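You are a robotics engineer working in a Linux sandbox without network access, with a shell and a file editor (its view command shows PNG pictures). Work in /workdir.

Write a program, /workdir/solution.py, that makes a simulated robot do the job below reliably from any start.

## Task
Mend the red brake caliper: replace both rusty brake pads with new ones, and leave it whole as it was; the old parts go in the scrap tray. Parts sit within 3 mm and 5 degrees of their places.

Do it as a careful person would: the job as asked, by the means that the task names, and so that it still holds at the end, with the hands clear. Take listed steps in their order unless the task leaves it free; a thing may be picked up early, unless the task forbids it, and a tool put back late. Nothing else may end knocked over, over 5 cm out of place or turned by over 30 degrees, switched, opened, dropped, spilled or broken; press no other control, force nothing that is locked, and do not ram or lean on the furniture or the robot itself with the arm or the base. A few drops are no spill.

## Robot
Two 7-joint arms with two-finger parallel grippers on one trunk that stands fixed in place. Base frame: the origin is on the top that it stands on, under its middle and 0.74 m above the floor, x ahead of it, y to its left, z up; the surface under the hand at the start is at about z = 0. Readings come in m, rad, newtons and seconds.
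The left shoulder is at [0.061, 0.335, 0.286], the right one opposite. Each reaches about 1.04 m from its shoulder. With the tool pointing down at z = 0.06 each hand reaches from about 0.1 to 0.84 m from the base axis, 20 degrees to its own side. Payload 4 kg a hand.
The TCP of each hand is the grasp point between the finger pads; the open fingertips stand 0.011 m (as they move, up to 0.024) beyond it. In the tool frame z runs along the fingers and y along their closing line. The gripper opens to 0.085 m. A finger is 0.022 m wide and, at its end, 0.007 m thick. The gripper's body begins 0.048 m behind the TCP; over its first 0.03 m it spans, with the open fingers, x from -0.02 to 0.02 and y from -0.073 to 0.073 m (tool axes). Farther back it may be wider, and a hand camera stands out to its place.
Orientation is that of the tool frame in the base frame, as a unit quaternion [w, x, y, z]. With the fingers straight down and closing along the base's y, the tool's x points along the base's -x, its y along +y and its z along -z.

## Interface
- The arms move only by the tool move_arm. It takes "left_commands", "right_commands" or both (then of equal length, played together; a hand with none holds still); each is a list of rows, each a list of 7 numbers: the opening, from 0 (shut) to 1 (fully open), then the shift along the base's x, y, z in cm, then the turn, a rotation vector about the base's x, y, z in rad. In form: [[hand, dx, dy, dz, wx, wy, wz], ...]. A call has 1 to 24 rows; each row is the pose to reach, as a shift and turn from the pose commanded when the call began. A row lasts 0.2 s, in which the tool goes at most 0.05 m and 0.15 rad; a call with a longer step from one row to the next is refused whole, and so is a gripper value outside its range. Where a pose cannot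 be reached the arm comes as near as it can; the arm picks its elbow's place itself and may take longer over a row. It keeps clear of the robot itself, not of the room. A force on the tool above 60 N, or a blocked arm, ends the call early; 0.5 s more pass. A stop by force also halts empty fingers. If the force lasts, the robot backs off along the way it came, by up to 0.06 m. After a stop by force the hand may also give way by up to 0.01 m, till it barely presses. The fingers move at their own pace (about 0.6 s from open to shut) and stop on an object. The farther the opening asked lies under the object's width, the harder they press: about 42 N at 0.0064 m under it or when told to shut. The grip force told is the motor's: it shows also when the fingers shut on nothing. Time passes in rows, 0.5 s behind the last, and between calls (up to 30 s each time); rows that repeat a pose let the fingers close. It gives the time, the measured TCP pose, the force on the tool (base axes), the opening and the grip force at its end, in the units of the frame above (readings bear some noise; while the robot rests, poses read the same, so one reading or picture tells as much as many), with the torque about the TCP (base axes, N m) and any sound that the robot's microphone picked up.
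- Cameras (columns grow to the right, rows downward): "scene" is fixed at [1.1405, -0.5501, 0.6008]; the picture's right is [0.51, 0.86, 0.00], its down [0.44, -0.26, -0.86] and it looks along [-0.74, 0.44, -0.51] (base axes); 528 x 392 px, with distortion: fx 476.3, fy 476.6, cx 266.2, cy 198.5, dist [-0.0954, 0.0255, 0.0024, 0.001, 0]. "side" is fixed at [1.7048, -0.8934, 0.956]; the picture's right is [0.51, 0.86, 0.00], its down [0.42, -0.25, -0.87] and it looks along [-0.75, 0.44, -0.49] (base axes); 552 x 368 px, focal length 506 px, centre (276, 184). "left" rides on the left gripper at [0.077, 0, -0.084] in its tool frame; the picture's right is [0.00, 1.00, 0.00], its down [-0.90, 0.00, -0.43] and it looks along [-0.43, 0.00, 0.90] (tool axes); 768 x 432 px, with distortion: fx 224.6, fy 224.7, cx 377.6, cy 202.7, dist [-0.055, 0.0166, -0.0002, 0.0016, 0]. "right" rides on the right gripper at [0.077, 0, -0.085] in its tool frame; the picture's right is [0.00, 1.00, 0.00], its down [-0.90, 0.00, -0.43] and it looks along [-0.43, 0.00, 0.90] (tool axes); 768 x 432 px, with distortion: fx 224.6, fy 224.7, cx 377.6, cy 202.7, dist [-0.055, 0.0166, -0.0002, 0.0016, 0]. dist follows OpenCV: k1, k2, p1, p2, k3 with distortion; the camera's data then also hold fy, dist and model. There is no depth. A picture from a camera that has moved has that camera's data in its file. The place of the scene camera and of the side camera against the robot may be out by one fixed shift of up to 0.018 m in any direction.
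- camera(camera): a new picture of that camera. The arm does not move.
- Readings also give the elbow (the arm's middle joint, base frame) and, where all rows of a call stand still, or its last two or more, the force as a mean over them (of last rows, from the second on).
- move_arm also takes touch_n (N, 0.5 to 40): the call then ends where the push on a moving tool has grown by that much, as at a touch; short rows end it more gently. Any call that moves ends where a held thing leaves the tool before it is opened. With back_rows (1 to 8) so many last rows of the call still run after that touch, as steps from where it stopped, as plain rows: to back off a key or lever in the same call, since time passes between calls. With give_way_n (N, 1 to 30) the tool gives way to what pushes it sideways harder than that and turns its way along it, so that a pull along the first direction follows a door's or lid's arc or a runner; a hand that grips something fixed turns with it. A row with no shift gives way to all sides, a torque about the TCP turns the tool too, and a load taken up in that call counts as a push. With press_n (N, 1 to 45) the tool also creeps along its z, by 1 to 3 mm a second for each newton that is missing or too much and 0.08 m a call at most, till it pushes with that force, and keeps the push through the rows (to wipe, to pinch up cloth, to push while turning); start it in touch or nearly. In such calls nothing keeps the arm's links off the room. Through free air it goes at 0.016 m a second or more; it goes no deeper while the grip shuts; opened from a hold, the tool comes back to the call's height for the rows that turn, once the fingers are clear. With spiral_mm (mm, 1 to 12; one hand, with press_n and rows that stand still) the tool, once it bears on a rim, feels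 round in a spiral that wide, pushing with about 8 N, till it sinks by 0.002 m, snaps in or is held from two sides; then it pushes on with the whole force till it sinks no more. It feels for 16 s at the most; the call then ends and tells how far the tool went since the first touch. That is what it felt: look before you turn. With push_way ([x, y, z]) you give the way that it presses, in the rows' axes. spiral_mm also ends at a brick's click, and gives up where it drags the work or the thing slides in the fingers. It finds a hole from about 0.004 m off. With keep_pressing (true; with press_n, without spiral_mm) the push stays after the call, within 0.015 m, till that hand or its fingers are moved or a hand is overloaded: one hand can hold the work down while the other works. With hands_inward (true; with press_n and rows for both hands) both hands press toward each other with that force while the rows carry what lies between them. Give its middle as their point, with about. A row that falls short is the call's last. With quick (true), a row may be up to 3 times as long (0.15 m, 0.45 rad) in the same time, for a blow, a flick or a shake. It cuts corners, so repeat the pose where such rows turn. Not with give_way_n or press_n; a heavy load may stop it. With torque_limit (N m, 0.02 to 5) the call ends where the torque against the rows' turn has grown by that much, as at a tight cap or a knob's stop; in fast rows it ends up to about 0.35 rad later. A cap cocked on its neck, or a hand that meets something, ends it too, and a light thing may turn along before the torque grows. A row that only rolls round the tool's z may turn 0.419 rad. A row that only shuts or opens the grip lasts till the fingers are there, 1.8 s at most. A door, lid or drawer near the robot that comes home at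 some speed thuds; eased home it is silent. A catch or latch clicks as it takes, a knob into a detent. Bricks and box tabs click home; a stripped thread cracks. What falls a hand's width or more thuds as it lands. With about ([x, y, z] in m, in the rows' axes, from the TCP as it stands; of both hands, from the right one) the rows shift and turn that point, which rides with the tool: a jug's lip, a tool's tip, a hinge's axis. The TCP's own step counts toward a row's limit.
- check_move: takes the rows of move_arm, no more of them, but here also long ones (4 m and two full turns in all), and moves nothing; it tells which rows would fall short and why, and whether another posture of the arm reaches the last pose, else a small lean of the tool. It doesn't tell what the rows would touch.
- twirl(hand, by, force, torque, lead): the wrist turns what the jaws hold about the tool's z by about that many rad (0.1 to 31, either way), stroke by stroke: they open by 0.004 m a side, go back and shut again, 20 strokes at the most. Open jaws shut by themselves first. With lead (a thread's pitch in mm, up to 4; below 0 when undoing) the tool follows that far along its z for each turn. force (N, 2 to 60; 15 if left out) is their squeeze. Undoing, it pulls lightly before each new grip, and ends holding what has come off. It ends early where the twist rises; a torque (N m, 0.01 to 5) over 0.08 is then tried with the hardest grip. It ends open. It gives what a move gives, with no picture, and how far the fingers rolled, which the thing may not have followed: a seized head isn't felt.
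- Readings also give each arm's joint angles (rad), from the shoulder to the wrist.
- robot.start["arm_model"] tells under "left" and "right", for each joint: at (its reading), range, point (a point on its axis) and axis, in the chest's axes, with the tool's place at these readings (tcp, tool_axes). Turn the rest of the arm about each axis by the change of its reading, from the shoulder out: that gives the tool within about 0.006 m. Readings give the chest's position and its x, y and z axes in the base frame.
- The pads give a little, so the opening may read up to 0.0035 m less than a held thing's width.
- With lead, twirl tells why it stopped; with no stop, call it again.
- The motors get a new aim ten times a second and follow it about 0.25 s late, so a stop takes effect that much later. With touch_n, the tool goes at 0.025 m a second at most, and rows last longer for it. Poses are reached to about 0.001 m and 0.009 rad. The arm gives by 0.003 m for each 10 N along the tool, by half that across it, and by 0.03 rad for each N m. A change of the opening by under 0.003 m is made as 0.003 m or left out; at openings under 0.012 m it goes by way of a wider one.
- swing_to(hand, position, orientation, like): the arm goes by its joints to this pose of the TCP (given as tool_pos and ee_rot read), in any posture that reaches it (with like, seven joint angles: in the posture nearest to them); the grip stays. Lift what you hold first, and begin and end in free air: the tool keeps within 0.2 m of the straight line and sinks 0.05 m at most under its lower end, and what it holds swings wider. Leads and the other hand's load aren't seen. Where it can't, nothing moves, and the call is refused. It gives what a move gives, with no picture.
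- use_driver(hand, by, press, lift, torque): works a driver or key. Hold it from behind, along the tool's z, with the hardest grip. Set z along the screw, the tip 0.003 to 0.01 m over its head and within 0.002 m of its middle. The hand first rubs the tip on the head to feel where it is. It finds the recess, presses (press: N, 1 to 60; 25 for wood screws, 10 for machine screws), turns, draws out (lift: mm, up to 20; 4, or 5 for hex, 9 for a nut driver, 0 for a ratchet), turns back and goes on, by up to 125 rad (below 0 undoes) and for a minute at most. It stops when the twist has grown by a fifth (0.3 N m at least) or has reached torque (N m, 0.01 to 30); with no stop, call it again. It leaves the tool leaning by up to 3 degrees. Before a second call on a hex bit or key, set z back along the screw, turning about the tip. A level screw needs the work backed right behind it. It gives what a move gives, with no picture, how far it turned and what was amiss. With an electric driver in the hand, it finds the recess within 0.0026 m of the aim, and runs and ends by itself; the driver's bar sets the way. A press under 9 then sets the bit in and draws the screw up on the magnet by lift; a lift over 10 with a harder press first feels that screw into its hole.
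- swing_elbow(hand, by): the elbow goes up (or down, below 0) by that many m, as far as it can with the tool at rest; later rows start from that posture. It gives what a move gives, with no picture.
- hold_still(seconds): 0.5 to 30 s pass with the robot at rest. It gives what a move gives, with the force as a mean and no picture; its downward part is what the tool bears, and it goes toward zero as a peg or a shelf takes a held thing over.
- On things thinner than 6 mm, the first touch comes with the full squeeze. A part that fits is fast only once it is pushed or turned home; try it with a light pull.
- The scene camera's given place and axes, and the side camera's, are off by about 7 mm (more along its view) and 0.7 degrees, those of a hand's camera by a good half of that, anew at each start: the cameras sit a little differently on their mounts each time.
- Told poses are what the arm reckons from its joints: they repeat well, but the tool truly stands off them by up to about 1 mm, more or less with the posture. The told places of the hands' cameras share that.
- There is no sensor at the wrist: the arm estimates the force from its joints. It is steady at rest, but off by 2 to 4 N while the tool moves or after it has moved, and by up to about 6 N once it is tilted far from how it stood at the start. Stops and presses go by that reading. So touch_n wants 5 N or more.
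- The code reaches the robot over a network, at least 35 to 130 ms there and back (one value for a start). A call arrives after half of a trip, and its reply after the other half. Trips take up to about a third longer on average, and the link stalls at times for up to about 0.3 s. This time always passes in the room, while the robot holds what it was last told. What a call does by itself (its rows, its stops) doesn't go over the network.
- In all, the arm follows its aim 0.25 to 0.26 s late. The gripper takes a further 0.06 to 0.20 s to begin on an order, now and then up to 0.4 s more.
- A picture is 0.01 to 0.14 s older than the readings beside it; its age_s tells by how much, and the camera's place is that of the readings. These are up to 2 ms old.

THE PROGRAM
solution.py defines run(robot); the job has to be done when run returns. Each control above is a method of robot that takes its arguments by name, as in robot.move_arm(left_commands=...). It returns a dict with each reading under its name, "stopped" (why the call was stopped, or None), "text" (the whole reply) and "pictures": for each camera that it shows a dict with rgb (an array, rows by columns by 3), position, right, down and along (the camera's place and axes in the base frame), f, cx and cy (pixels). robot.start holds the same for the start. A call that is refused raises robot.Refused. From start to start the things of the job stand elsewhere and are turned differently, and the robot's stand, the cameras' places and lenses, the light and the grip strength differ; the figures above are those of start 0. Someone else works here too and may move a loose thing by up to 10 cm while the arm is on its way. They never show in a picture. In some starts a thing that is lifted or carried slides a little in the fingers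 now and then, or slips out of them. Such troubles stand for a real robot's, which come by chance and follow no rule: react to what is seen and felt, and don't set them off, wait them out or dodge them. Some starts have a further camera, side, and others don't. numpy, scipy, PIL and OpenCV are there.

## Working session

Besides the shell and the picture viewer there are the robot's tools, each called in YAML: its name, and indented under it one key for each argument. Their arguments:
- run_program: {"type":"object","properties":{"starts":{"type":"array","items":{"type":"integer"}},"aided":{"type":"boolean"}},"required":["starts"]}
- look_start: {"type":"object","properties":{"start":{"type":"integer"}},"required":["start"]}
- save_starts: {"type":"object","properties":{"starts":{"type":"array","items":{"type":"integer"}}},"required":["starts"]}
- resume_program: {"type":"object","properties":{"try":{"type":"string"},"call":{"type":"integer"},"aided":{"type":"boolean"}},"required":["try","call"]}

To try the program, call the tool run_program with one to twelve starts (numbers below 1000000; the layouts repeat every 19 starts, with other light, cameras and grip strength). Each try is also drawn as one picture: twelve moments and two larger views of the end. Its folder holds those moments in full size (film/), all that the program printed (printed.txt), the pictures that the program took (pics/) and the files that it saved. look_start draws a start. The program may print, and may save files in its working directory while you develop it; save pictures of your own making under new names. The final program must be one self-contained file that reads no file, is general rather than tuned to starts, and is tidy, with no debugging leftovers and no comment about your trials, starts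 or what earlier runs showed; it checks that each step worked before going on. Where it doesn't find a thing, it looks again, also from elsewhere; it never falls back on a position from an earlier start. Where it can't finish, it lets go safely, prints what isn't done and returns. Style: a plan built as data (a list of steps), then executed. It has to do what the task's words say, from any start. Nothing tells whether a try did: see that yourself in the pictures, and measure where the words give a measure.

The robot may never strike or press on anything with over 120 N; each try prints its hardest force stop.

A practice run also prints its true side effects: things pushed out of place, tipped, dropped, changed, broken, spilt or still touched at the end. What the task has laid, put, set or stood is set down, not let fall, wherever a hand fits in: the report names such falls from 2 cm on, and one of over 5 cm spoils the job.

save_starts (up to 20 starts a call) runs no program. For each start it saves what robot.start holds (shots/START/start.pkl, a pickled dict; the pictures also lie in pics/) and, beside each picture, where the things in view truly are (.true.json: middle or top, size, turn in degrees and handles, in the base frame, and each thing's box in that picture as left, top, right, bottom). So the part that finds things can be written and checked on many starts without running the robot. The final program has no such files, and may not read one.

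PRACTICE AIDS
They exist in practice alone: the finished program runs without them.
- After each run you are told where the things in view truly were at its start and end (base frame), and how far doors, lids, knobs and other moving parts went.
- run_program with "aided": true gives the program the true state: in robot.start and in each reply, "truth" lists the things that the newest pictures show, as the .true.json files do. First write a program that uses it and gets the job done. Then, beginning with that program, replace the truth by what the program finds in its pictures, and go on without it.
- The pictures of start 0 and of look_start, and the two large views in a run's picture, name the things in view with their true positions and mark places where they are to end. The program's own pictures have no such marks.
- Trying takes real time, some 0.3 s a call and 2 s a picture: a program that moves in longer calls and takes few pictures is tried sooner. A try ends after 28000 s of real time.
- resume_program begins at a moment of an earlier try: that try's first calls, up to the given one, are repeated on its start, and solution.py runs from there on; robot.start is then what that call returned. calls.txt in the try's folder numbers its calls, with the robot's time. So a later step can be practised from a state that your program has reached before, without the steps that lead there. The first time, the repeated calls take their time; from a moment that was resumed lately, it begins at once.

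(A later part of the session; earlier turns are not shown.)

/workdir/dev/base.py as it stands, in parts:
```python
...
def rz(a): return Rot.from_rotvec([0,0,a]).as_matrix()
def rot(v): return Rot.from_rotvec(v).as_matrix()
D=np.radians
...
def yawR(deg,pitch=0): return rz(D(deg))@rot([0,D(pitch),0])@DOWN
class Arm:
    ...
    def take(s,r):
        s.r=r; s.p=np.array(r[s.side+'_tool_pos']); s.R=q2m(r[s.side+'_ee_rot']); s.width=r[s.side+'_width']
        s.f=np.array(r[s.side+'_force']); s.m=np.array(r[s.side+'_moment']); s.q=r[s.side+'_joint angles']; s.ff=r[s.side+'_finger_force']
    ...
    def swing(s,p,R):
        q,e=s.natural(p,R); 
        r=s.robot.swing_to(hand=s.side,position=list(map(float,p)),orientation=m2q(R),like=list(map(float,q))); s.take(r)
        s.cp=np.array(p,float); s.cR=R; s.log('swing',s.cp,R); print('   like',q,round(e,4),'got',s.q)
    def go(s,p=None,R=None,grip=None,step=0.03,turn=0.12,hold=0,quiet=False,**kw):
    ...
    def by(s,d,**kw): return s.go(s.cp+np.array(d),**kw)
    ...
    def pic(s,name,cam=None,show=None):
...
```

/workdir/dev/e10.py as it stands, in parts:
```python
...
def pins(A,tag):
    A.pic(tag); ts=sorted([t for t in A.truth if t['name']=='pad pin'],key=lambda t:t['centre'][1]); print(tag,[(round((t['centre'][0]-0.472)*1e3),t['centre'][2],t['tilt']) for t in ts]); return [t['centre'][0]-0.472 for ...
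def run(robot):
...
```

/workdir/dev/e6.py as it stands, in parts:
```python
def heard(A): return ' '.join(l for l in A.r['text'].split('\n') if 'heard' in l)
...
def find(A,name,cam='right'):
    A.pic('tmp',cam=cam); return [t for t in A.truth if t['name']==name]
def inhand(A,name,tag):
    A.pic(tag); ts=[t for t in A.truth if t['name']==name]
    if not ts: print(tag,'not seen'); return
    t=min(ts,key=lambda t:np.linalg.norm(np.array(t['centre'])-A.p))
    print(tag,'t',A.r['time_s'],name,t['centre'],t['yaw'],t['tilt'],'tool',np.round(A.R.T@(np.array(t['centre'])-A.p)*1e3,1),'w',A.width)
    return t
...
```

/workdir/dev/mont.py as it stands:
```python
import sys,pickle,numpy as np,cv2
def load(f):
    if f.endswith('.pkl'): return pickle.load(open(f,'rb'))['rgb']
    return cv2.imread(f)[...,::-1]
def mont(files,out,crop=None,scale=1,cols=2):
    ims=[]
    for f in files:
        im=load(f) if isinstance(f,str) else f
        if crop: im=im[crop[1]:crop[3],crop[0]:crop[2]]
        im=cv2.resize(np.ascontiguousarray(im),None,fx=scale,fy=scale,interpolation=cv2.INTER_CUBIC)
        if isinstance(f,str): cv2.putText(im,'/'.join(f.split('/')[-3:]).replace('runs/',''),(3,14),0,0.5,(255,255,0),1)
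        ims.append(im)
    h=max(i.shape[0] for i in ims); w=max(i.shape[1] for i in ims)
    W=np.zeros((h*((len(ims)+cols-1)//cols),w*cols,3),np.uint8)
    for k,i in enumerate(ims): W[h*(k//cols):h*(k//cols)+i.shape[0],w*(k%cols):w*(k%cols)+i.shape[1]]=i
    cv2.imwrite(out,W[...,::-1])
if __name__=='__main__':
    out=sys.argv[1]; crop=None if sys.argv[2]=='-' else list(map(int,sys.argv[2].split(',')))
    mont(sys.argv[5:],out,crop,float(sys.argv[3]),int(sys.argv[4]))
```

View /tmp/a.png

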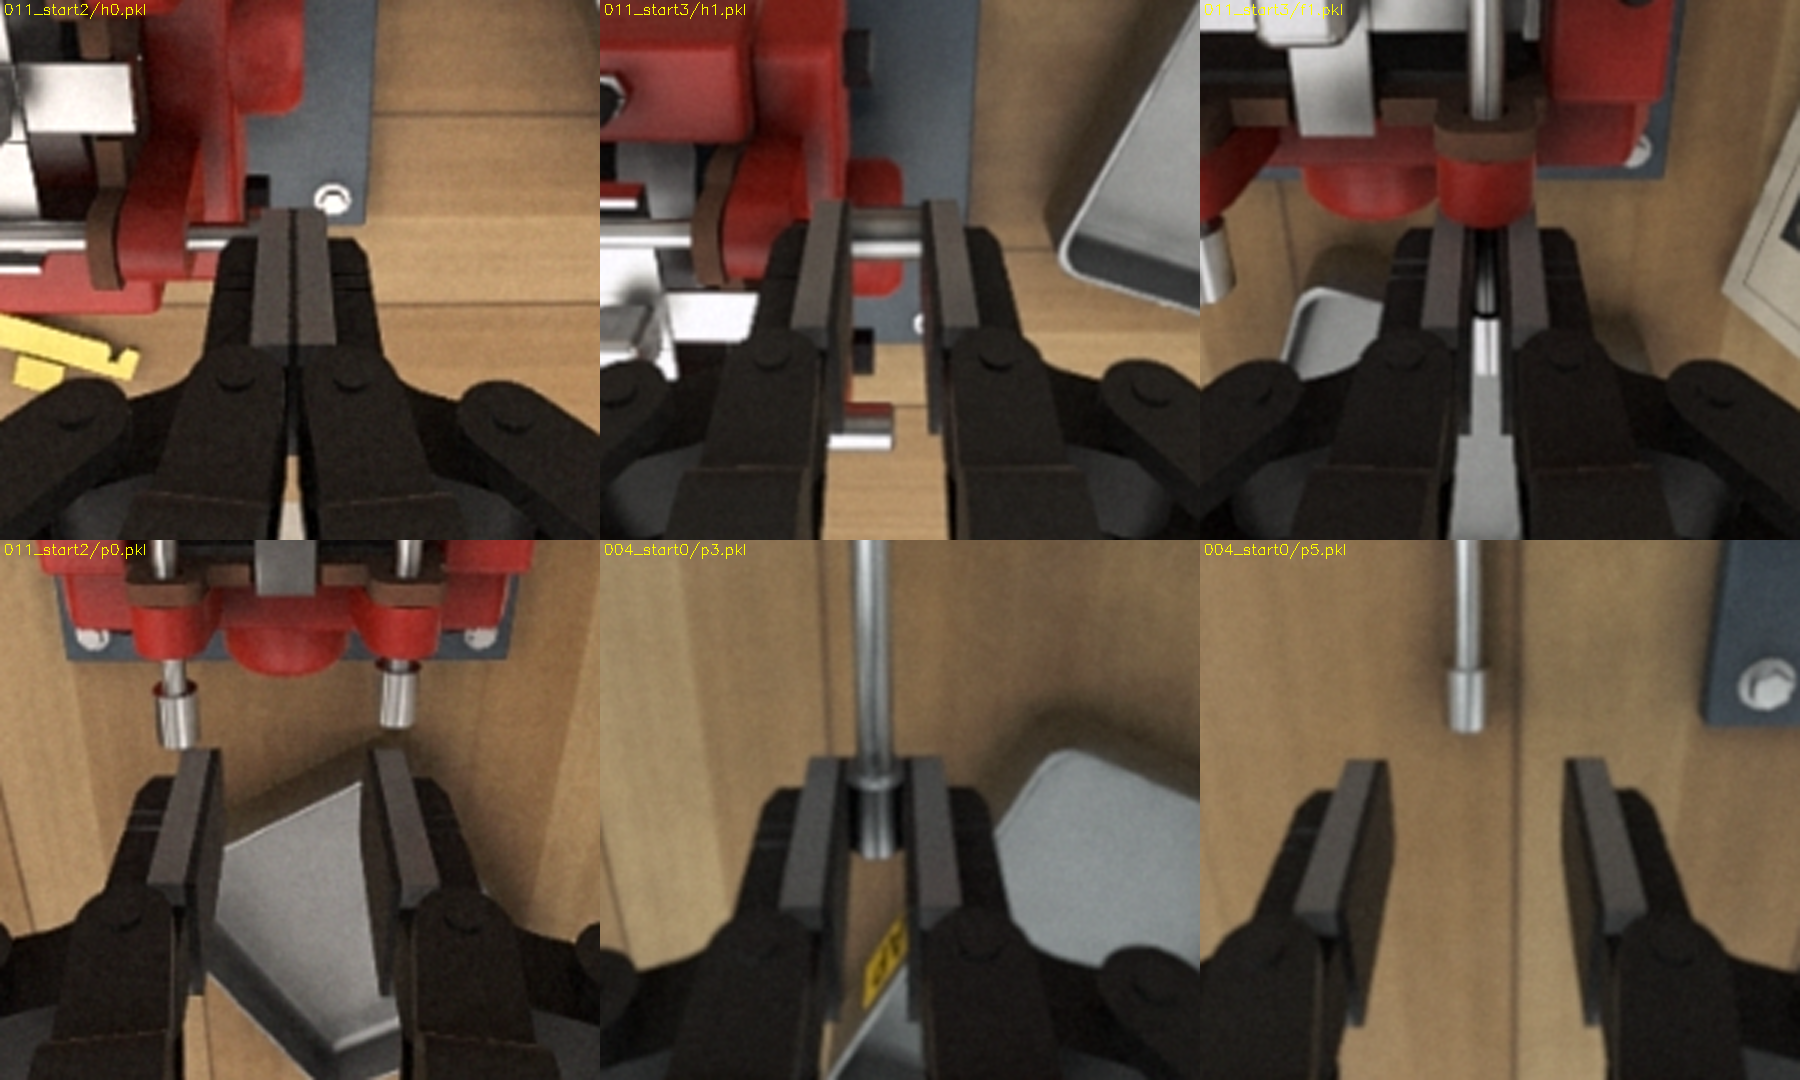

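```bash
cd /workdir; python3 - <<'E'
s=open('dev/e10.py').read()
head=s.split('def run(robot):')[0]
body='''def run(robot):
    A=Arm(robot,'right'); Q=dict(quiet=True); A.log=lambda *a:0
    A.go([0.5,-0.2,0.2],yawR(-30),**Q)
    for k,y in enumerate((-0.1075,-0.1625)):
        A.go([0.523,y,0.16],yawR(0),grip=0.026/0.085,**Q); A.go([0.523,y,0.113],**Q); A.go(grip=0,**Q)
        f0=A.f.copy(); c=np.array([0.523,y,0.096]); ahead=0.004; o=[]; wy=0
        for i in range(16):
            a=0.3*(-1)**i; R=rot([a,0,0])@yawR(0,-1.0)
            A.go(c+[ahead,0,0]-R[:,2]*0.017,R,turn=0.1,**Q)
            q=A.p+A.R[:,2]*0.017-c; s=q[0]; o.append('%.1f/%.0fN(%.1f,%.1f)'%(s*1e3,(A.f-f0)[0],q[1]*1e3,q[2]*1e3))
            if A.r['stopped']: break
            ahead=s+(0.006 if i<8 else 0.008)
            if i%4==3:
                A.pic('t'); o.append(str([round((t['centre'][0]-0.472)*1e3) for t in A.truth if t['name']=='pad pin'])+'\\n')
        print(' '.join(o)); A.go(c+[s,0,0.017],yawR(0),**Q); A.go(grip=0.3,**Q); A.by([0,0,0.05],**Q); pins(A,'p')
'''
open('dev/e11.py','w').write(head+body)
E
cat dev/base.py dev/kin.py dev/e11.py > solution.py
```

```text
(no output)
```

resume_program:
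  try: "runs/011_start2"
  call: 14
  aided: true

```text
start 2: the program ran to its end; ended at 110 s after 55 calls; force stops 0; side effects: none; picture: runs/012_start2/film.png
truly, at the start (base frame, m): new brake pad middle [0.198, -0.155, 0.036], turned 0.0 degrees; new brake pad middle [0.262, -0.155, 0.036], turned 0.0 degrees; cross spring middle [0.47, -0.135, 0.095], turned 0.0 degrees; pad pin middle [0.472, -0.162, 0.096], turned -92.0 degrees; pad pin middle [0.472, -0.108, 0.096], turned -92.0 degrees; pin clip middle [0.429, -0.135, 0.106], turned 0.0 degrees; rusty brake pad middle [0.448, -0.135, 0.072], turned 0.0 degrees; rusty brake pad middle [0.492, -0.135, 0.072], turned 180.0 degrees; scrap top [0.692, -0.103, 0.004], turned 31.0 degrees; leaflet middle [0.515, 0.155, 0.133], turned -9.0 degrees
truly, at the end (base frame, m): new brake pad middle [0.198, -0.155, 0.036], turned 0.0 degrees; new brake pad middle [0.262, -0.155, 0.036], turned 0.0 degrees; cross spring middle [0.47, -0.135, 0.095], turned 0.0 degrees; pad pin middle [0.491, -0.162, 0.096], turned -90.0 degrees; pad pin middle [0.486, -0.108, 0.096], turned -88.0 degrees; pin clip middle [0.428, -0.287, 0.003], turned -110.0 degrees; rusty brake pad middle [0.448, -0.135, 0.072], turned 0.0 degrees; rusty brake pad middle [0.492, -0.135, 0.072], turned 180.0 degrees; scrap top [0.692, -0.103, 0.004], turned 31.0 degrees; scrap tray middle [0.692, -0.103, 0.015], turned 31.0 degrees; leaflet middle [0.515, 0.155, 0.133], turned -9.0 degrees
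-0.2/-8N(-0.5,-0.5) 0.5/-9N(-0.4,-0.5) 2.3/-6N(-0.1,-1.6) 3.3/-10N(-0.4,-1.1) [0, 2]
 4.4/-8N(0.0,-1.8) 5.3/-7N(-0.6,-1.1) 6.3/-9N(0.0,-1.8) 7.3/-9N(-0.5,-1.1) [0, 5]
 8.3/-6N(0.0,-1.6) 9.7/-10N(-0.7,-1.2) 11.5/-9N(0.0,-2.2) 13.0/-10N(-0.7,-1.6) [0, 9]
 15.0/-9N(0.4,-2.1) 16.7/-13N(-0.6,-1.7) 18.1/-10N(0.3,-2.4) 19.8/-10N(-0.5,-1.6) [0, 13]

p [(0, 0.096, 90), (14, 0.096, 90)]
0.1/-6N(-0.0,-0.6) 1.6/-7N(0.1,-0.4) 2.6/-7N(0.1,-1.3) 4.1/-10N(-0.1,-0.9) [3, 14]
 4.9/-6N(0.2,-1.2) 6.2/-8N(-0.4,-1.0) 7.2/-5N(0.4,-1.3) 8.7/-8N(-0.4,-1.0) [6, 14]
 9.8/-7N(0.2,-1.4) 11.5/-12N(-0.6,-1.3) 13.3/-8N(0.4,-1.8) 15.4/-9N(-0.4,-1.3) [12, 14]
 17.2/-8N(0.3,-1.7) 19.5/-9N(-0.6,-1.4) 21.2/-7N(0.2,-1.9) 23.3/-11N(-0.8,-1.2) [19, 14]

p [(19, 0.096, 90), (14, 0.096, 90)]
```

```bash
cd /workdir; python3 - <<'E'
s=open('dev/e6.py').read()
head=s.split('def slide')[0]+'def find'+s.split('def find')[1].split('def run(robot):')[0]
body='''def pins(A,tag):
    A.pic(tag); ts=sorted([t for t in A.truth if t['name']=='pad pin'],key=lambda t:t['centre'][1]); print(tag,[(round((t['centre'][0]-0.472)*1e3),t['tilt']) for t in ts],end=' '); return [t['centre'][0]-0.472 for t in ts]
def work(A,c,dist,lead,amp=0.3,dep=0.017):
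    u=np.array([np.sign(dist),0,0]); off=np.zeros(3); s=0; o=[]; hist=[]; f0=A.f.copy(); wy=0
    for i in range(60):
        a=amp*(-1)**i; R=rot([a,0,0])@yawR(0); ahead=min(s+lead,abs(dist)+0.002)
        P0=A.cp+A.cR[:,2]*dep; P1=c+u*ahead+off; w=Rot.from_matrix(R@A.cR.T).as_rotvec(); n=max(3,int(np.ceil(np.linalg.norm(w)/0.125)))
        r=A.robot.move_arm(right_commands=[[A.grip,*((P1-P0)*100*k/n),*(w*k/n)] for k in range(1,n+1)],about=list(A.cR[:,2]*dep)); A.take(r); A.cR=R; A.cp=P1-R[:,2]*dep
        q=A.p+A.R[:,2]*dep-c; s=q@u; hist.append(s)
        if i%3==0: o.append('%.0f/%.0fN'%(s*1e3,(A.f-f0)@u))
        if r['stopped']: o.append(r['stopped'][30:70]); A.cp=A.p.copy(); A.cR=A.R.copy(); break
        if s>abs(dist)-0.0003 or (i>6 and s<hist[-7]+0.001): break
        off-=0.3*(q-u*s)
    A.go(c+u*s+[0,0,dep],yawR(0),quiet=True); print(' [',i,' '.join(o),np.round(off*1e3,1),']',end=' ')
def shove(A,dist):
    c=A.cp.copy(); p0=A.p.copy(); s=0; off=np.zeros(3); o=[]; f0=A.f.copy(); lag=0
    for i in range(30):
        ahead=min(s+min(lag+0.008,0.016),dist+0.012); A.go(c+[-ahead,0,0]+off,step=0.004,quiet=True); q=A.p-p0; s2=-q[0]; off[1:]-=0.7*q[1:]; lag=ahead-s2
        o.append('%.0f/%.0fN'%(s2*1e3,(A.f-f0)[0]))
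        if s2<s+0.0007: break
        s=s2
    A.go(c+[-s+0.005,0,0],quiet=True); print(' [',' '.join(o),']',end=' ')
def run(robot):
    A=Arm(robot,'right'); L=Arm(robot,'left'); Q=dict(quiet=True)
    _go=A.go
    def go(*a,**k):
        r=_go(*a,**k)
        if r['stopped'] and 'asked' not in r['stopped']: print('!!',r['time_s'],A.p,r['stopped'][:70],heard(A)); A.pic('x%d'%r['time_s'],show='pad,clip,spring'); raise SystemExit
        elif heard(A): print('  ',r['time_s'],heard(A))
        return r
    A.go=go; A.log=lambda tag,p,R:print('  ',np.round(A.p*1e3,1),A.f,'touch' if A.r['stopped'] else '')
    try: job(A,L,Q)
    except SystemExit: pass
def job(A,L,Q):
    L.go([L.p[0],L.p[1],0.42],**Q); L.go([0.35,0.2,0.42],**Q)
    A.go([0.4,-0.3,0.36],**Q); A.swing([0.40,-0.28,0.34],yawR(-90))
    R1=yawR(0,-30); tab=np.array([0.4285,-0.135,0.114]); g1=tab-R1[:,2]*0.019
    A.go(g1+[0,0,0.06],R1,grip=0.4,**Q); A.go(g1,**Q); A.go(grip=0,**Q); print('grip',A.ff)
    A.by([0,0,0.03],step=0.004,touch_n=30,**Q); A.go([0.40,-0.28,0.18],yawR(-90,-30),**Q)
    R2=yawR(-110,60); A.go([0.42,-0.31,0.1],R2,**Q); A.go([0.42,-0.31,0.04],**Q); inhand(A,'pin clip','c1')
    A.by([0,0,-0.03],step=0.002,touch_n=5,**Q); A.go(grip=0.4,**Q); A.by([0,0,0.16],**Q); A.go([0.5,-0.2,0.2],yawR(-30),**Q)
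    Y=(-0.1625,-0.1075)
    for k,y in enumerate(Y):
        e=0
        for it in range(6):
            x=0.523+e if e<0.024 else 0.497+e
            A.go([x,y,0.16],yawR(0),grip=0.026/0.085,**Q); A.go([x,y,0.113],**Q); A.go(grip=0,**Q)
            if e<0.024: work(A,np.array([x,y,0.096]),0.03-e,0.007)
            else: work(A,np.array([x,y,0.096]),0.0785-e+0.0015,0.012,0.2)
            A.go(grip=0.3,**Q); A.by([0,0,0.05],**Q); e=pins(A,f'q{k}')[k]; print()
            if e>0.0755: break
        if not 0.0755<e<0.082: return
    A.go([0.47,-0.135,0.17],**Q); A.go([0.47,-0.135,0.118],**Q); A.go(grip=0,**Q)
    A.by([0,0,0.04],touch_n=10,**Q); A.go([0.29,-0.29,0.16],yawR(-30),**Q); A.go([0.29,-0.29,0.045],**Q); inhand(A,'cross spring','s1'); A.by([0,0,-0.03],step=0.002,touch_n=5,**Q); A.go(grip=0.3,**Q); A.by([0,0,0.13],**Q)
    for k,x in enumerate((0.4925,0.4475)):
        A.go([x,-0.135,0.18],yawR(-90),grip=0.24,**Q); A.go([x,-0.135,0.101],**Q); A.go(grip=0,**Q)
        A.by([0,0,0.075],step=0.01,touch_n=15,**Q)
        if A.r['stopped']: print('lift stopped'); return
        t=find(A,'scrap','scene')[0]; ty=t['yaw']; u=rz(D(ty))[:,0]; c=np.array(t['top']); print('  tray',c,ty)
        R=rz(D(ty))@rot([0,-D(45),0])@yawR(-90); b=c+u*(0.0 if k else 0.066); g=b-R[:,2]*0.064
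        A.go([0.6,-0.16,0.18],**Q); A.go(g+[0,0,0.06],R,**Q); A.go(g+[0,0,0.012],**Q); inhand(A,'rusty brake pad',f'd{k}1'); A.by([0,0,-0.03],step=0.002,touch_n=5,**Q)
        A.go(grip=0.22,**Q); A.go(A.cp-R[:,2]*0.04,step=0.01,**Q); A.by([0,0,0.11],**Q); A.go([0.58,-0.16,0.2],yawR(-90),**Q)
    A.go([0.47,-0.135,0.14],grip=1,**Q); A.pic('e0'); A.go([0.47,-0.135,0.14],yawR(0),**Q); A.pic('e1'); A.go([0.47,-0.135,0.2],yawR(-90),**Q)
    for k,(sg,yaw) in enumerate(((-1,-90),(1,-270))):
        A.go([0.3,-0.16,0.2],yawR(-90),grip=0.35,**Q)
        t=max([t for t in find(A,'new brake pad') if t['centre'][2]<0.05],key=lambda t:t['centre'][0]); c=np.array(t['centre']); print('  rack',t['centre'],t['yaw'],t['tilt'])
        A.go(c+[0,0,0.1],**Q); A.go([c[0],c[1],0.064],**Q); A.go(grip=0,**Q); A.by([0,0,0.04],step=0.01,touch_n=15,**Q); A.by([0.03,0,0.08],**Q)
        if k: A.go([0.4,-0.135,0.185],yawR(-180),**Q)
        x=0.47+sg*0.0185
        A.go([x-sg*0.004,-0.135,0.185],yawR(yaw),**Q); A.go([x-sg*0.004,-0.135,0.172],**Q); t=inhand(A,'new brake pad',f'n{k}1')
        if not t or A.width<0.01: return
        off=np.array(t['centre'])-A.p; x-=off[0]; y=-0.135-off[1]
        A.go([x-sg*0.004,y,0.150],step=0.005,touch_n=8,**Q); A.go([x,y,0.145],step=0.003,touch_n=8,**Q)
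        A.go([x,y,0.094],step=0.004,touch_n=8); inhand(A,'new brake pad',f'n{k}2')
        if A.p[2]>0.108: return
        A.go(grip=0.3,**Q); A.by([0,0,0.08],**Q); inhand(A,'new brake pad',f'n{k}3')
        if k: A.go([0.4,-0.2,0.185],yawR(-180),**Q); A.go([0.35,-0.25,0.185],yawR(-90),**Q)
    t=find(A,'cross spring')[0]; c=np.array(t['centre']); print('  spring',c,t['yaw'],t['tilt'])
    A.go([c[0],c[1],0.17],yawR(t['yaw']),grip=0.3,**Q); A.go([c[0],c[1],0.0345],**Q); A.go(grip=0,**Q); A.by([0,0,0.12],**Q); A.go([0.47,-0.135,0.15],yawR(0),**Q); inhand(A,'cross spring','s4'); A.go([0.47,-0.135,0.112],step=0.004,touch_n=8); A.go(grip=0.3,**Q); A.by([0,0,0.05],**Q); inhand(A,'cross spring','s5')
    for k,y in enumerate(Y):
        A.go([0.6,y,0.17],**Q); e=pins(A,'r')[k]; twist=True
        for it in range(8):
            if twist:
                x=0.523+e-0.003*(e>0.01); A.go([x,y,0.16],yawR(0),grip=0.026/0.085,**Q); A.go([x,y,0.113],**Q); A.go(grip=0,**Q); work(A,np.array([x,y,0.096]),-min(e,0.014),0.007); A.go(grip=0.3,**Q)
            else:
                x=0.524+e+0.015; A.go([x,y+0.002,0.15],grip=0,**Q); A.go([x,y+0.002,0.114],**Q); shove(A,e+0.004)
            A.by([0,0,0.05],**Q); e=pins(A,f'r{k}')[k]; twist=not twist; print()
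            if e<0.0008: break
    A.go([0.42,-0.25,0.18],yawR(-90),**Q)
    t=find(A,'pin clip')[0]; c=np.array(t['centre']); print('  clip',t['centre'],t['yaw'],t['tilt'])
    R2=yawR(-110,60); u=rz(D(-110))[:,0]; tb=c+u*0.008; g=tb-R2[:,2]*0.019; g[2]=0.0235
    A.go(g+[0,0,0.08],R2,grip=0.4,**Q); A.go(g+[0,0,0.006],**Q); A.by([0,0,-0.015],step=0.002,touch_n=5); A.by([0,0,0.001],**Q); A.go(grip=0,**Q); inhand(A,'pin clip','c3'); A.by([0,0,0.14],**Q)
    A.go([0.40,-0.25,0.18],yawR(-90,-30),**Q); A.go(g1+[0,0,0.03],R1,**Q); t=inhand(A,'pin clip','c4'); off=np.array(t['centre'])-A.p; g=np.array([0.4285,-0.135,0.106])-off
    A.go(g+[0,0,0.02],**Q); A.go(g+[0,0,-0.008],step=0.002,touch_n=25); inhand(A,'pin clip','c5'); A.go(grip=0.4,**Q); A.by([0,0,0.1],**Q); inhand(A,'pin clip','c6')
'''
open('dev/e12.py','w').write(head+body)
E
cat dev/base.py dev/kin.py dev/e12.py > solution.py
```

```text
(no output)
```

run_program:
  starts: [2]
  aided: true

```text
start 2: the program ran to its end; ended at 339 s after 227 calls; force stops 0; side effects: bc pad right is still touched; picture: runs/013_start2/film.png
truly, at the start (base frame, m): new brake pad middle [0.198, -0.155, 0.036], turned 0.0 degrees; new brake pad middle [0.262, -0.155, 0.036], turned 0.0 degrees; cross spring middle [0.47, -0.135, 0.095], turned 0.0 degrees; pad pin middle [0.472, -0.162, 0.096], turned -92.0 degrees; pad pin middle [0.472, -0.108, 0.096], turned -92.0 degrees; pin clip middle [0.429, -0.135, 0.106], turned 0.0 degrees; rusty brake pad middle [0.448, -0.135, 0.072], turned 0.0 degrees; rusty brake pad middle [0.492, -0.135, 0.072], turned 180.0 degrees; scrap top [0.692, -0.103, 0.004], turned 31.0 degrees; leaflet middle [0.515, 0.155, 0.133], turned -9.0 degrees
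truly, at the end (base frame, m): new brake pad middle [0.198, -0.155, 0.036], turned 0.0 degrees; new brake pad middle [0.453, -0.135, 0.102], turned 0.0 degrees; cross spring middle [0.29, -0.291, 0.012], turned -30.0 degrees; pad pin middle [0.547, -0.168, 0.075], turned -165.0 degrees; pad pin middle [0.551, -0.108, 0.096], turned -88.0 degrees; pin clip middle [0.428, -0.287, 0.003], turned -110.0 degrees; rusty brake pad middle [0.664, -0.121, 0.008], turned 37.0 degrees; rusty brake pad middle [0.726, -0.083, 0.008], turned -157.0 degrees; scrap top [0.692, -0.103, 0.004], turned 31.0 degrees; scrap tray middle [0.692, -0.103, 0.015], turned 31.0 degrees; leaflet middle [0.515, 0.155, 0.133], turned -9.0 degrees
   [ 399.8 -279.9  339.8] [ 1.2 -0.3  1.3] 
   like [ 0.1344  0.0813 -0.0089  1.6676  0.0007  1.3925  1.4274] 0.0 got [0.197, 0.079, 0.061, 1.67, -0.003, 1.391, 1.433]
grip 27.8
   17.6 heard: pop
c1 t 25.7 pin clip [0.428, -0.287, 0.031] -74.0 90 tool [ 4.6 -0.3 25.3] w 0.02
 [ 20 0/-11N 6/-9N 10/-8N 15/-8N 20/-7N 24/-9N 29/-5N [ 0.  -1.   1.7] ] q0 [(24, 89), (0, 90)] 
 [ 21 4/-15N 18/-14N 31/-12N 44/-15N 52/-9N 54/-8N 55/-6N 56/-6N [ 0.  -1.3  1.1] ] q0 [(78, 81), (0, 90)] 
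 [ 27 -0/-11N 4/-11N 8/-8N 12/-10N 15/-8N 18/-10N 22/-9N 26/-10N 28/-5N 30/-4N [0.  0.9 2.3] ] q1 [(78, 81), (19, 90)] 
 [ 11 0/-11N 4/-10N 8/-8N 10/-7N [ 0.  -0.3  1.8] ] q1 [(78, 81), (26, 89)] 
 [ 35 1/-16N 10/-13N 17/-14N 24/-15N 31/-14N 39/-15N 47/-13N 50/-10N 52/-5N 52/-5N 53/-3N 54/-5N [ 0.  -0.2  0.9] ] q1 [(78, 81), (79, 89)] 
s1 t 262.7 cross spring [0.29, -0.29, 0.023] -30.0 0 tool [-1.1  0.2 21.8] w 0.014
  tray [ 0.692 -0.103  0.004] 31.0
d01 t 281.8 rusty brake pad [0.727, -0.082, 0.041] -149.0 45 tool [-0.2 -0.7 28.1] w 0.0081
  tray [ 0.692 -0.103  0.004] 31.0
d11 t 305.3 rusty brake pad [0.67, -0.116, 0.041] 31.0 44 tool [ 0.3 -0.6 29.6] w 0.0081
  rack [0.262, -0.155, 0.036] 0.0 0
n01 t 334.1 new brake pad [0.456, -0.135, 0.145] 0.0 1 tool [-0.  -0.9 26.2] w 0.0151
   [ 453.4 -135.4  128.6] [ 0.4  0.4 -2.7] touch
n02 t 339.1 new brake pad [0.453, -0.135, 0.102] 0.0 1 tool [ 0.3 -0.7 26.6] w 0.0151
```

```bash
cd /workdir; R=runs/013_start2; python3 dev/mont.py /tmp/a.png 240,70,540,350 2.2 3 $R/e0.pkl $R/e1.pkl $R/n01.pkl $R/n02.pkl $R/q0.pkl $R/q1.pkl; tail -8 $R/calls.txt; ls $R $R/film
```

```text
220 331.3 s move_arm
221 333.3 s move_arm
222 334.1 s move_arm
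223 334.3 s camera
224 335.9 s move_arm
225 337.1 s move_arm
226 339.1 s move_arm
227 339.2 s camera
runs/013_start2:
c1.pkl
calls.txt
d01.pkl
d11.pkl
e0.pkl
e1.pkl
film
film.png
n01.pkl
n02.pkl
pics
printed.txt
q0.pkl
q1.pkl
s1.pkl
solution.py
tmp.pkl

runs/013_start2/film:
00_0s.png
01_29s.png
02_48s.png
03_71s.png
04_94s.png
05_111s.png
06_141s.png
07_167s.png
08_208s.png
09_259s.png
10_292s.png
11_339s.png
```

View /tmp/a.png

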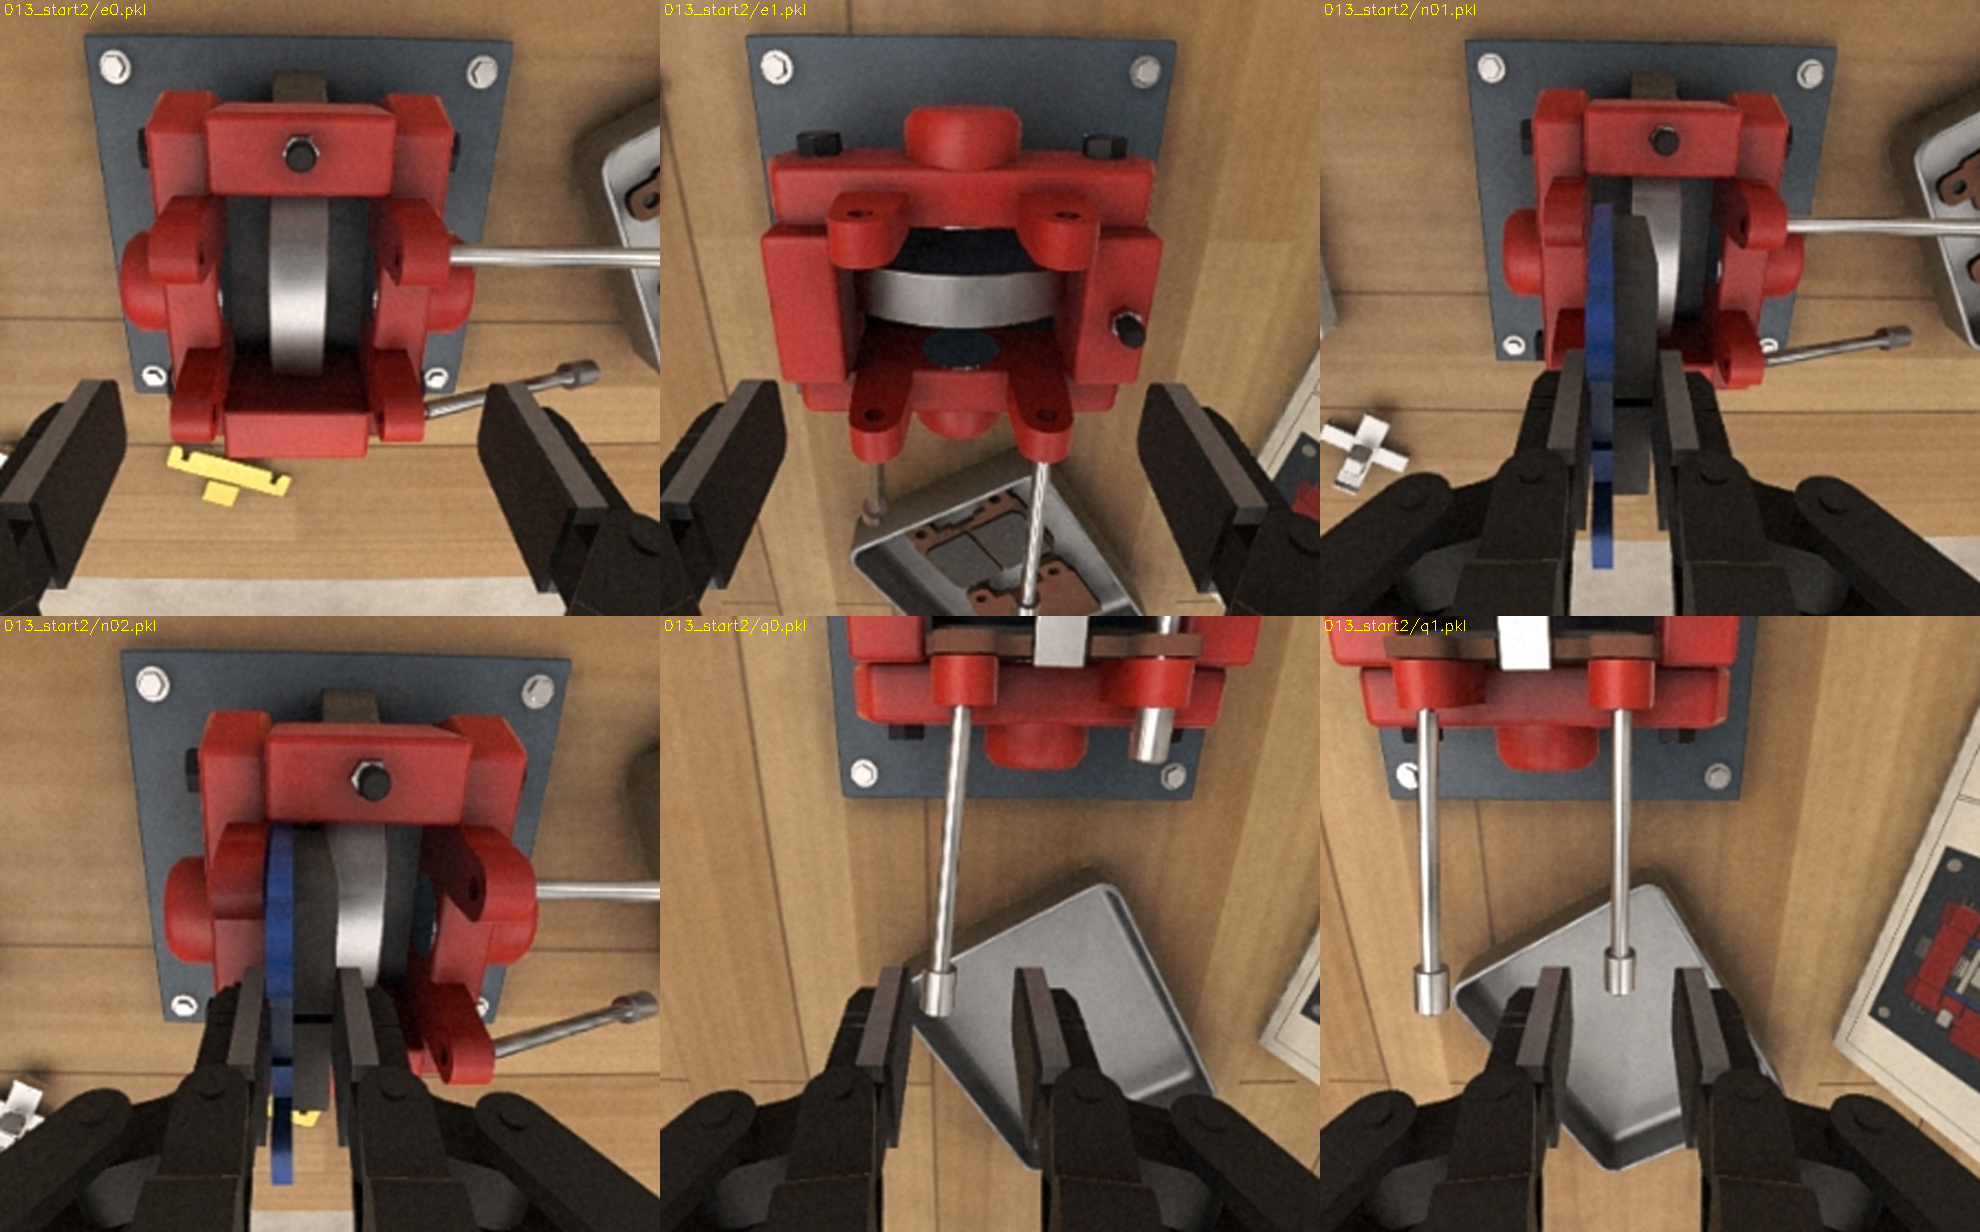

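```bash
cd /workdir; python3 - <<'E'
s=open('dev/e6.py').read()
head=s.split('def slide')[0]+'def find'+s.split('def find')[1].split('def run(robot):')[0]
body='''def run(robot):
    A=Arm(robot,'right'); L=Arm(robot,'left'); Q=dict(quiet=True); A.log=lambda *a:0
    import io,contextlib
    L.go([L.p[0],L.p[1],0.42],**Q); L.go([0.35,0.2,0.42],**Q)
    A.go([0.4,-0.3,0.36],**Q)
    with contextlib.redirect_stdout(io.StringIO()): A.swing([0.40,-0.28,0.34],yawR(-90))
    A.go([0.3,-0.16,0.2],yawR(-90),grip=0.35,**Q)
    for rep in range(2):
        t=max([t for t in find(A,'new brake pad') if t['centre'][2]<0.05],key=lambda t:t['centre'][0]); c=np.array(t['centre']); print('pad',c,t['yaw'],t['tilt'],end=' ')
        if t['tilt']>10: return
        R=yawR(t['yaw']-90); A.go(c+[0,0,0.1],R,**Q); A.go([c[0],c[1],c[2]+0.028],**Q); A.go(grip=0,**Q); print('grip',A.ff,end=' ')
        for i,p in enumerate(([c[0],c[1],0.2],[0.4,-0.3,0.2],[0.55,-0.2,0.2],[0.33,-0.27,0.2],[0.33,-0.27,0.07])):
            r=A.go(p,**Q)
            ts=find(A,'new brake pad'); 
            if r['stopped']: print('STOP',r['time_s'],A.p,r['text'][-400:],[(t['centre'],t['yaw'],t['tilt']) for t in ts]); A.pic('x'); return
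            t=min(ts,key=lambda t:np.linalg.norm(np.array(t['centre'])-A.p)); print(np.round(A.R.T@(np.array(t['centre'])-A.p)*1e3),t['tilt'],end=' ')
        A.by([0,0,-0.03],step=0.002,touch_n=5,**Q); A.go(grip=0.35,**Q); A.by([0,0,0.12],**Q); print()
'''
open('dev/e13.py','w').write(head+body)
E
cat dev/base.py dev/kin.py dev/e13.py > solution.py
```

```text
(no output)
```

run_program:
  starts: [3,4,5,7,10,11]
  aided: true

```text
start 3: the program ran to its end; ended at 17 s after 12 calls; force stops 0; side effects: none; picture: runs/014_start3/film.png
truly, at the start (base frame, m): new brake pad middle [0.198, -0.155, 0.036], turned 0.0 degrees; new brake pad middle [0.262, -0.155, 0.036], turned 0.0 degrees; cross spring middle [0.47, -0.135, 0.095], turned 0.0 degrees; pad pin middle [0.472, -0.162, 0.096], turned -92.0 degrees; pad pin middle [0.472, -0.108, 0.096], turned -92.0 degrees; pin clip middle [0.429, -0.135, 0.106], turned 0.0 degrees; rusty brake pad middle [0.448, -0.135, 0.072], turned 0.0 degrees; rusty brake pad middle [0.492, -0.135, 0.072], turned 180.0 degrees; scrap top [0.68, -0.135, 0.004], turned -20.0 degrees; leaflet middle [0.415, 0.112, 0.133], turned -11.0 degrees
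truly, at the end (base frame, m): new brake pad middle [0.198, -0.155, 0.036], turned 0.0 degrees; new brake pad middle [0.262, -0.155, 0.036], turned 0.0 degrees; cross spring middle [0.47, -0.135, 0.095], turned 0.0 degrees; pad pin middle [0.472, -0.162, 0.096], turned -92.0 degrees; pad pin middle [0.472, -0.108, 0.096], turned -92.0 degrees; pin clip middle [0.429, -0.135, 0.106], turned 0.0 degrees; rusty brake pad middle [0.448, -0.135, 0.072], turned 0.0 degrees; rusty brake pad middle [0.492, -0.135, 0.072], turned 180.0 degrees; scrap top [0.68, -0.135, 0.004], turned -20.0 degrees; leaflet middle [0.415, 0.112, 0.133], turned -11.0 degrees; scrap tray middle [0.68, -0.135, 0.015], turned -20.0 degrees
pad [ 0.262 -0.155  0.036] 0.0 0 grip 22.8 STOP 16.4 [ 0.2617 -0.1557  0.1523] t_finger_force: 17.0
right_joint angles: [0.45, 0.166, -0.288, 2.279, 0.068, 0.703, 0.78]
right_elbow: [0.1229, -0.3061, 0.7011]
right joints allow a turn about the tool's z of: [4.014, -3.84]
chest position: [-0.0, -0.0002, 0.2859]
chest axes: [[1.0, 0.0, 0.0], [0.0, 1.0, 0.0], [0.0, 0.0, 1.0]]
stopped in row 4 (right hand): the held thing left the tool; the commanded pose is now the measured one [([0.198, -0.155, 0.036], 0.0, 0), ([0.262, -0.155, 0.037], 0.0, 1)]

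start 4: the program ran to its end; ended at 48 s after 39 calls; force stops 0; side effects: none; picture: runs/014_start4/film.png
truly, at the start (base frame, m): new brake pad middle [0.198, -0.155, 0.036], turned 0.0 degrees; new brake pad middle [0.262, -0.155, 0.036], turned 0.0 degrees; cross spring middle [0.47, -0.135, 0.095], turned 0.0 degrees; pad pin middle [0.472, -0.162, 0.096], turned -92.0 degrees; pad pin middle [0.472, -0.108, 0.096], turned -92.0 degrees; pin clip middle [0.429, -0.135, 0.106], turned 0.0 degrees; rusty brake pad middle [0.448, -0.135, 0.072], turned 0.0 degrees; rusty brake pad middle [0.492, -0.135, 0.072], turned 180.0 degrees; scrap top [0.699, -0.152, 0.004], turned 28.0 degrees; leaflet middle [0.419, 0.154, 0.133], turned 17.0 degrees; scrap tray middle [0.699, -0.152, 0.015], turned 28.0 degrees
truly, at the end (base frame, m): new brake pad middle [0.198, -0.155, 0.036], turned 0.0 degrees; new brake pad middle [0.329, -0.27, 0.032], turned 0.0 degrees; cross spring middle [0.47, -0.135, 0.095], turned 0.0 degrees; pad pin middle [0.472, -0.162, 0.096], turned -92.0 degrees; pad pin middle [0.472, -0.108, 0.096], turned -92.0 degrees; pin clip middle [0.429, -0.135, 0.106], turned 0.0 degrees; rusty brake pad middle [0.448, -0.135, 0.072], turned 0.0 degrees; rusty brake pad middle [0.492, -0.135, 0.072], turned 180.0 degrees; scrap top [0.699, -0.152, 0.004], turned 28.0 degrees; leaflet middle [0.419, 0.154, 0.133], turned 17.0 degrees; scrap tray middle [0.699, -0.152, 0.015], turned 28.0 degrees
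pad [ 0.262 -0.155  0.036] 0.0 0 grip 40.6 [ 0. -1. 28.] 0 [ 0. -0. 28.] 0 [ 1. -0. 28.] 0 [ 0. -0. 28.] 0 [ 1. -1. 28.] 0 
pad [ 0.33  -0.269  0.032] 0.0 0 grip 41.3 [-0. -0. 27.] 0 [-1.  0. 27.] 0 [-0. -1. 28.] 0 [-0. -0. 27.] 0 [ 0. -0. 32.] 1

start 5: the program ran to its end; ended at 60 s after 39 calls; force stops 0; side effects: none; picture: runs/014_start5/film.png
truly, at the start (base frame, m): new brake pad middle [0.198, -0.155, 0.036], turned 0.0 degrees; new brake pad middle [0.262, -0.155, 0.036], turned 0.0 degrees; cross spring middle [0.47, -0.135, 0.095], turned 0.0 degrees; pad pin middle [0.472, -0.162, 0.096], turned -92.0 degrees; pad pin middle [0.472, -0.108, 0.096], turned -92.0 degrees; pin clip middle [0.429, -0.135, 0.106], turned 0.0 degrees; rusty brake pad middle [0.448, -0.135, 0.072], turned 0.0 degrees; rusty brake pad middle [0.492, -0.135, 0.072], turned 180.0 degrees; scrap top [0.727, -0.183, 0.004], turned 33.0 degrees; leaflet middle [0.47, 0.13, 0.133], turned -8.0 degrees
truly, at the end (base frame, m): new brake pad middle [0.198, -0.155, 0.036], turned 0.0 degrees; new brake pad middle [0.33, -0.27, 0.032], turned 0.0 degrees; cross spring middle [0.47, -0.135, 0.095], turned 0.0 degrees; pad pin middle [0.472, -0.162, 0.096], turned -92.0 degrees; pad pin middle [0.472, -0.108, 0.096], turned -92.0 degrees; pin clip middle [0.429, -0.135, 0.106], turned 0.0 degrees; rusty brake pad middle [0.448, -0.135, 0.072], turned 0.0 degrees; rusty brake pad middle [0.492, -0.135, 0.072], turned 180.0 degrees; scrap top [0.727, -0.183, 0.004], turned 33.0 degrees; leaflet middle [0.47, 0.13, 0.133], turned -8.0 degrees; scrap tray middle [0.727, -0.183, 0.015], turned 33.0 degrees
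pad [ 0.262 -0.155  0.036] 0.0 0 grip 35.6 [-0.  0. 27.] 0 [ 0. -0. 28.] 0 [ 0.  0. 28.] 0 [-0. -0. 27.] 0 [-0.  0. 28.] 0 
pad [ 0.33  -0.27   0.032] 0.0 0 grip 35.5 [-0. -0. 28.] 0 [-0.  0. 26.] 0 [-0. -0. 27.] 0 [-0.  0. 27.] 0 [-1.  0. 27.] 0

start 7: the program ran to its end; ended at 49 s after 39 calls; force stops 0; side effects: none; picture: runs/014_start7/film.png
truly, at the start (base frame, m): new brake pad middle [0.198, -0.155, 0.036], turned 0.0 degrees; new brake pad middle [0.262, -0.155, 0.036], turned 0.0 degrees; cross spring middle [0.47, -0.135, 0.095], turned 0.0 degrees; pad pin middle [0.472, -0.162, 0.096], turned -92.0 degrees; pad pin middle [0.472, -0.108, 0.096], turned -92.0 degrees; pin clip middle [0.429, -0.135, 0.106], turned 0.0 degrees; rusty brake pad middle [0.448, -0.135, 0.072], turned 0.0 degrees; rusty brake pad middle [0.492, -0.135, 0.072], turned 180.0 degrees; scrap top [0.785, -0.157, 0.004], turned -2.0 degrees; leaflet middle [0.521, 0.155, 0.133], turned 6.0 degrees
truly, at the end (base frame, m): new brake pad middle [0.198, -0.155, 0.036], turned 0.0 degrees; new brake pad middle [0.33, -0.271, 0.032], turned 0.0 degrees; cross spring middle [0.47, -0.135, 0.095], turned 0.0 degrees; pad pin middle [0.472, -0.162, 0.096], turned -92.0 degrees; pad pin middle [0.472, -0.108, 0.096], turned -92.0 degrees; pin clip middle [0.429, -0.135, 0.106], turned 0.0 degrees; rusty brake pad middle [0.448, -0.135, 0.072], turned 0.0 degrees; rusty brake pad middle [0.492, -0.135, 0.072], turned 180.0 degrees; scrap top [0.785, -0.157, 0.004], turned -2.0 degrees; leaflet middle [0.521, 0.155, 0.133], turned 6.0 degrees
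pad [ 0.262 -0.155  0.036] 0.0 0 grip 40.2 [ 0.  0. 27.] 0 [-0. -0. 28.] 0 [-1. -0. 27.] 0 [-0. -0. 27.] 0 [-0. -0. 28.] 0 
pad [ 0.33  -0.27   0.032] 0.0 0 grip 39.8 [-1. -0. 27.] 0 [-1. -0. 27.] 0 [-1. -0. 28.] 0 [-1. -0. 27.] 0 [-1. -1. 28.] 0

start 10: the program ran to its end; ended at 48 s after 39 calls; force stops 0; side effects: none; picture: runs/014_start10/film.png
truly, at the start (base frame, m): new brake pad middle [0.198, -0.155, 0.036], turned 0.0 degrees; new brake pad middle [0.262, -0.155, 0.036], turned 0.0 degrees; cross spring middle [0.47, -0.135, 0.095], turned 0.0 degrees; pad pin middle [0.472, -0.162, 0.096], turned -92.0 degrees; pad pin middle [0.472, -0.108, 0.096], turned -92.0 degrees; pin clip middle [0.429, -0.135, 0.106], turned 0.0 degrees; rusty brake pad middle [0.448, -0.135, 0.072], turned 0.0 degrees; rusty brake pad middle [0.492, -0.135, 0.072], turned 180.0 degrees; scrap top [0.751, -0.118, 0.004], turned -13.0 degrees; leaflet middle [0.423, 0.123, 0.133], turned -5.0 degrees
truly, at the end (base frame, m): new brake pad middle [0.198, -0.155, 0.036], turned 0.0 degrees; new brake pad middle [0.331, -0.27, 0.032], turned 0.0 degrees; cross spring middle [0.47, -0.135, 0.095], turned 0.0 degrees; pad pin middle [0.472, -0.162, 0.096], turned -92.0 degrees; pad pin middle [0.472, -0.108, 0.096], turned -92.0 degrees; pin clip middle [0.429, -0.135, 0.106], turned 0.0 degrees; rusty brake pad middle [0.448, -0.135, 0.072], turned 0.0 degrees; rusty brake pad middle [0.492, -0.135, 0.072], turned 180.0 degrees; scrap top [0.751, -0.118, 0.004], turned -13.0 degrees; leaflet middle [0.423, 0.123, 0.133], turned -5.0 degrees
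pad [ 0.262 -0.155  0.036] 0.0 0 grip 23.8 [ 0.  1. 27.] 2 [-1.  1. 28.] 2 [-1.  2. 28.] 2 [-0.  2. 27.] 2 [-0.  1. 27.] 2 
pad [ 0.331 -0.271  0.032] 0.0 0 grip 23.5 [-1.  2. 28.] 2 [-1.  1. 28.] 2 [-1.  1. 28.] 2 [-0.  2. 27.] 2 [-0.  1. 27.] 2

start 11: the program ran to its end; ended at 41 s after 35 calls; force stops 0; side effects: none; picture: runs/014_start11/film.png
truly, at the start (base frame, m): new brake pad middle [0.198, -0.155, 0.036], turned 0.0 degrees; new brake pad middle [0.262, -0.155, 0.036], turned 0.0 degrees; cross spring middle [0.47, -0.135, 0.095], turned 0.0 degrees; pad pin middle [0.472, -0.162, 0.096], turned -92.0 degrees; pad pin middle [0.472, -0.108, 0.096], turned -92.0 degrees; pin clip middle [0.429, -0.135, 0.106], turned 0.0 degrees; rusty brake pad middle [0.448, -0.135, 0.072], turned 0.0 degrees; rusty brake pad middle [0.492, -0.135, 0.072], turned 180.0 degrees; scrap top [0.748, -0.127, 0.004], turned -6.0 degrees; leaflet middle [0.352, 0.15, 0.133], turned 12.0 degrees
truly, at the end (base frame, m): new brake pad middle [0.198, -0.155, 0.036], turned 0.0 degrees; new brake pad middle [0.325, -0.209, 0.036], turned -33.0 degrees; cross spring middle [0.47, -0.135, 0.095], turned 0.0 degrees; pad pin middle [0.472, -0.162, 0.096], turned -92.0 degrees; pad pin middle [0.472, -0.108, 0.096], turned -92.0 degrees; pin clip middle [0.429, -0.135, 0.106], turned 0.0 degrees; rusty brake pad middle [0.448, -0.135, 0.072], turned 0.0 degrees; rusty brake pad middle [0.492, -0.135, 0.072], turned 180.0 degrees; scrap top [0.748, -0.127, 0.004], turned -6.0 degrees; leaflet middle [0.352, 0.15, 0.133], turned 12.0 degrees
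pad [ 0.262 -0.155  0.036] 0.0 0 grip 32.8 [ 1. -0. 28.] 0 [ 1.  1. 28.] 0 [-0.  1. 28.] 0 [-0.  0. 28.] 0 [ 1.  0. 28.] 0 
pad [ 0.33  -0.27   0.032] 0.0 0 grip 32.5 [ 0.  1. 27.] 0 [-0.  0. 27.] 0 [-0. -0. 27.] 1 STOP 41.0 [ 0.3296 -0.2701  0.1999] ger_force: 26.9
right_joint angles: [0.12, 0.072, -0.103, 2.175, 0.012, 0.89, 1.34]
right_elbow: [0.09, -0.332, 0.706]
right joints allow a turn about the tool's z of: [4.363, -1.745]
chest position: [0.0, 0.0001, 0.286]
chest axes: [[1.0, 0.0, 0.0], [0.0, 1.0, 0.0], [0.0, 0.0, 1.0]]
heard: thud
stopped in row 8 (right hand): the held thing left the tool; the commanded pose is now the measured one [([0.198, -0.155, 0.036], 0.0, 0), ([0.309, -0.2, 0.038], -32.0, 7)]
```

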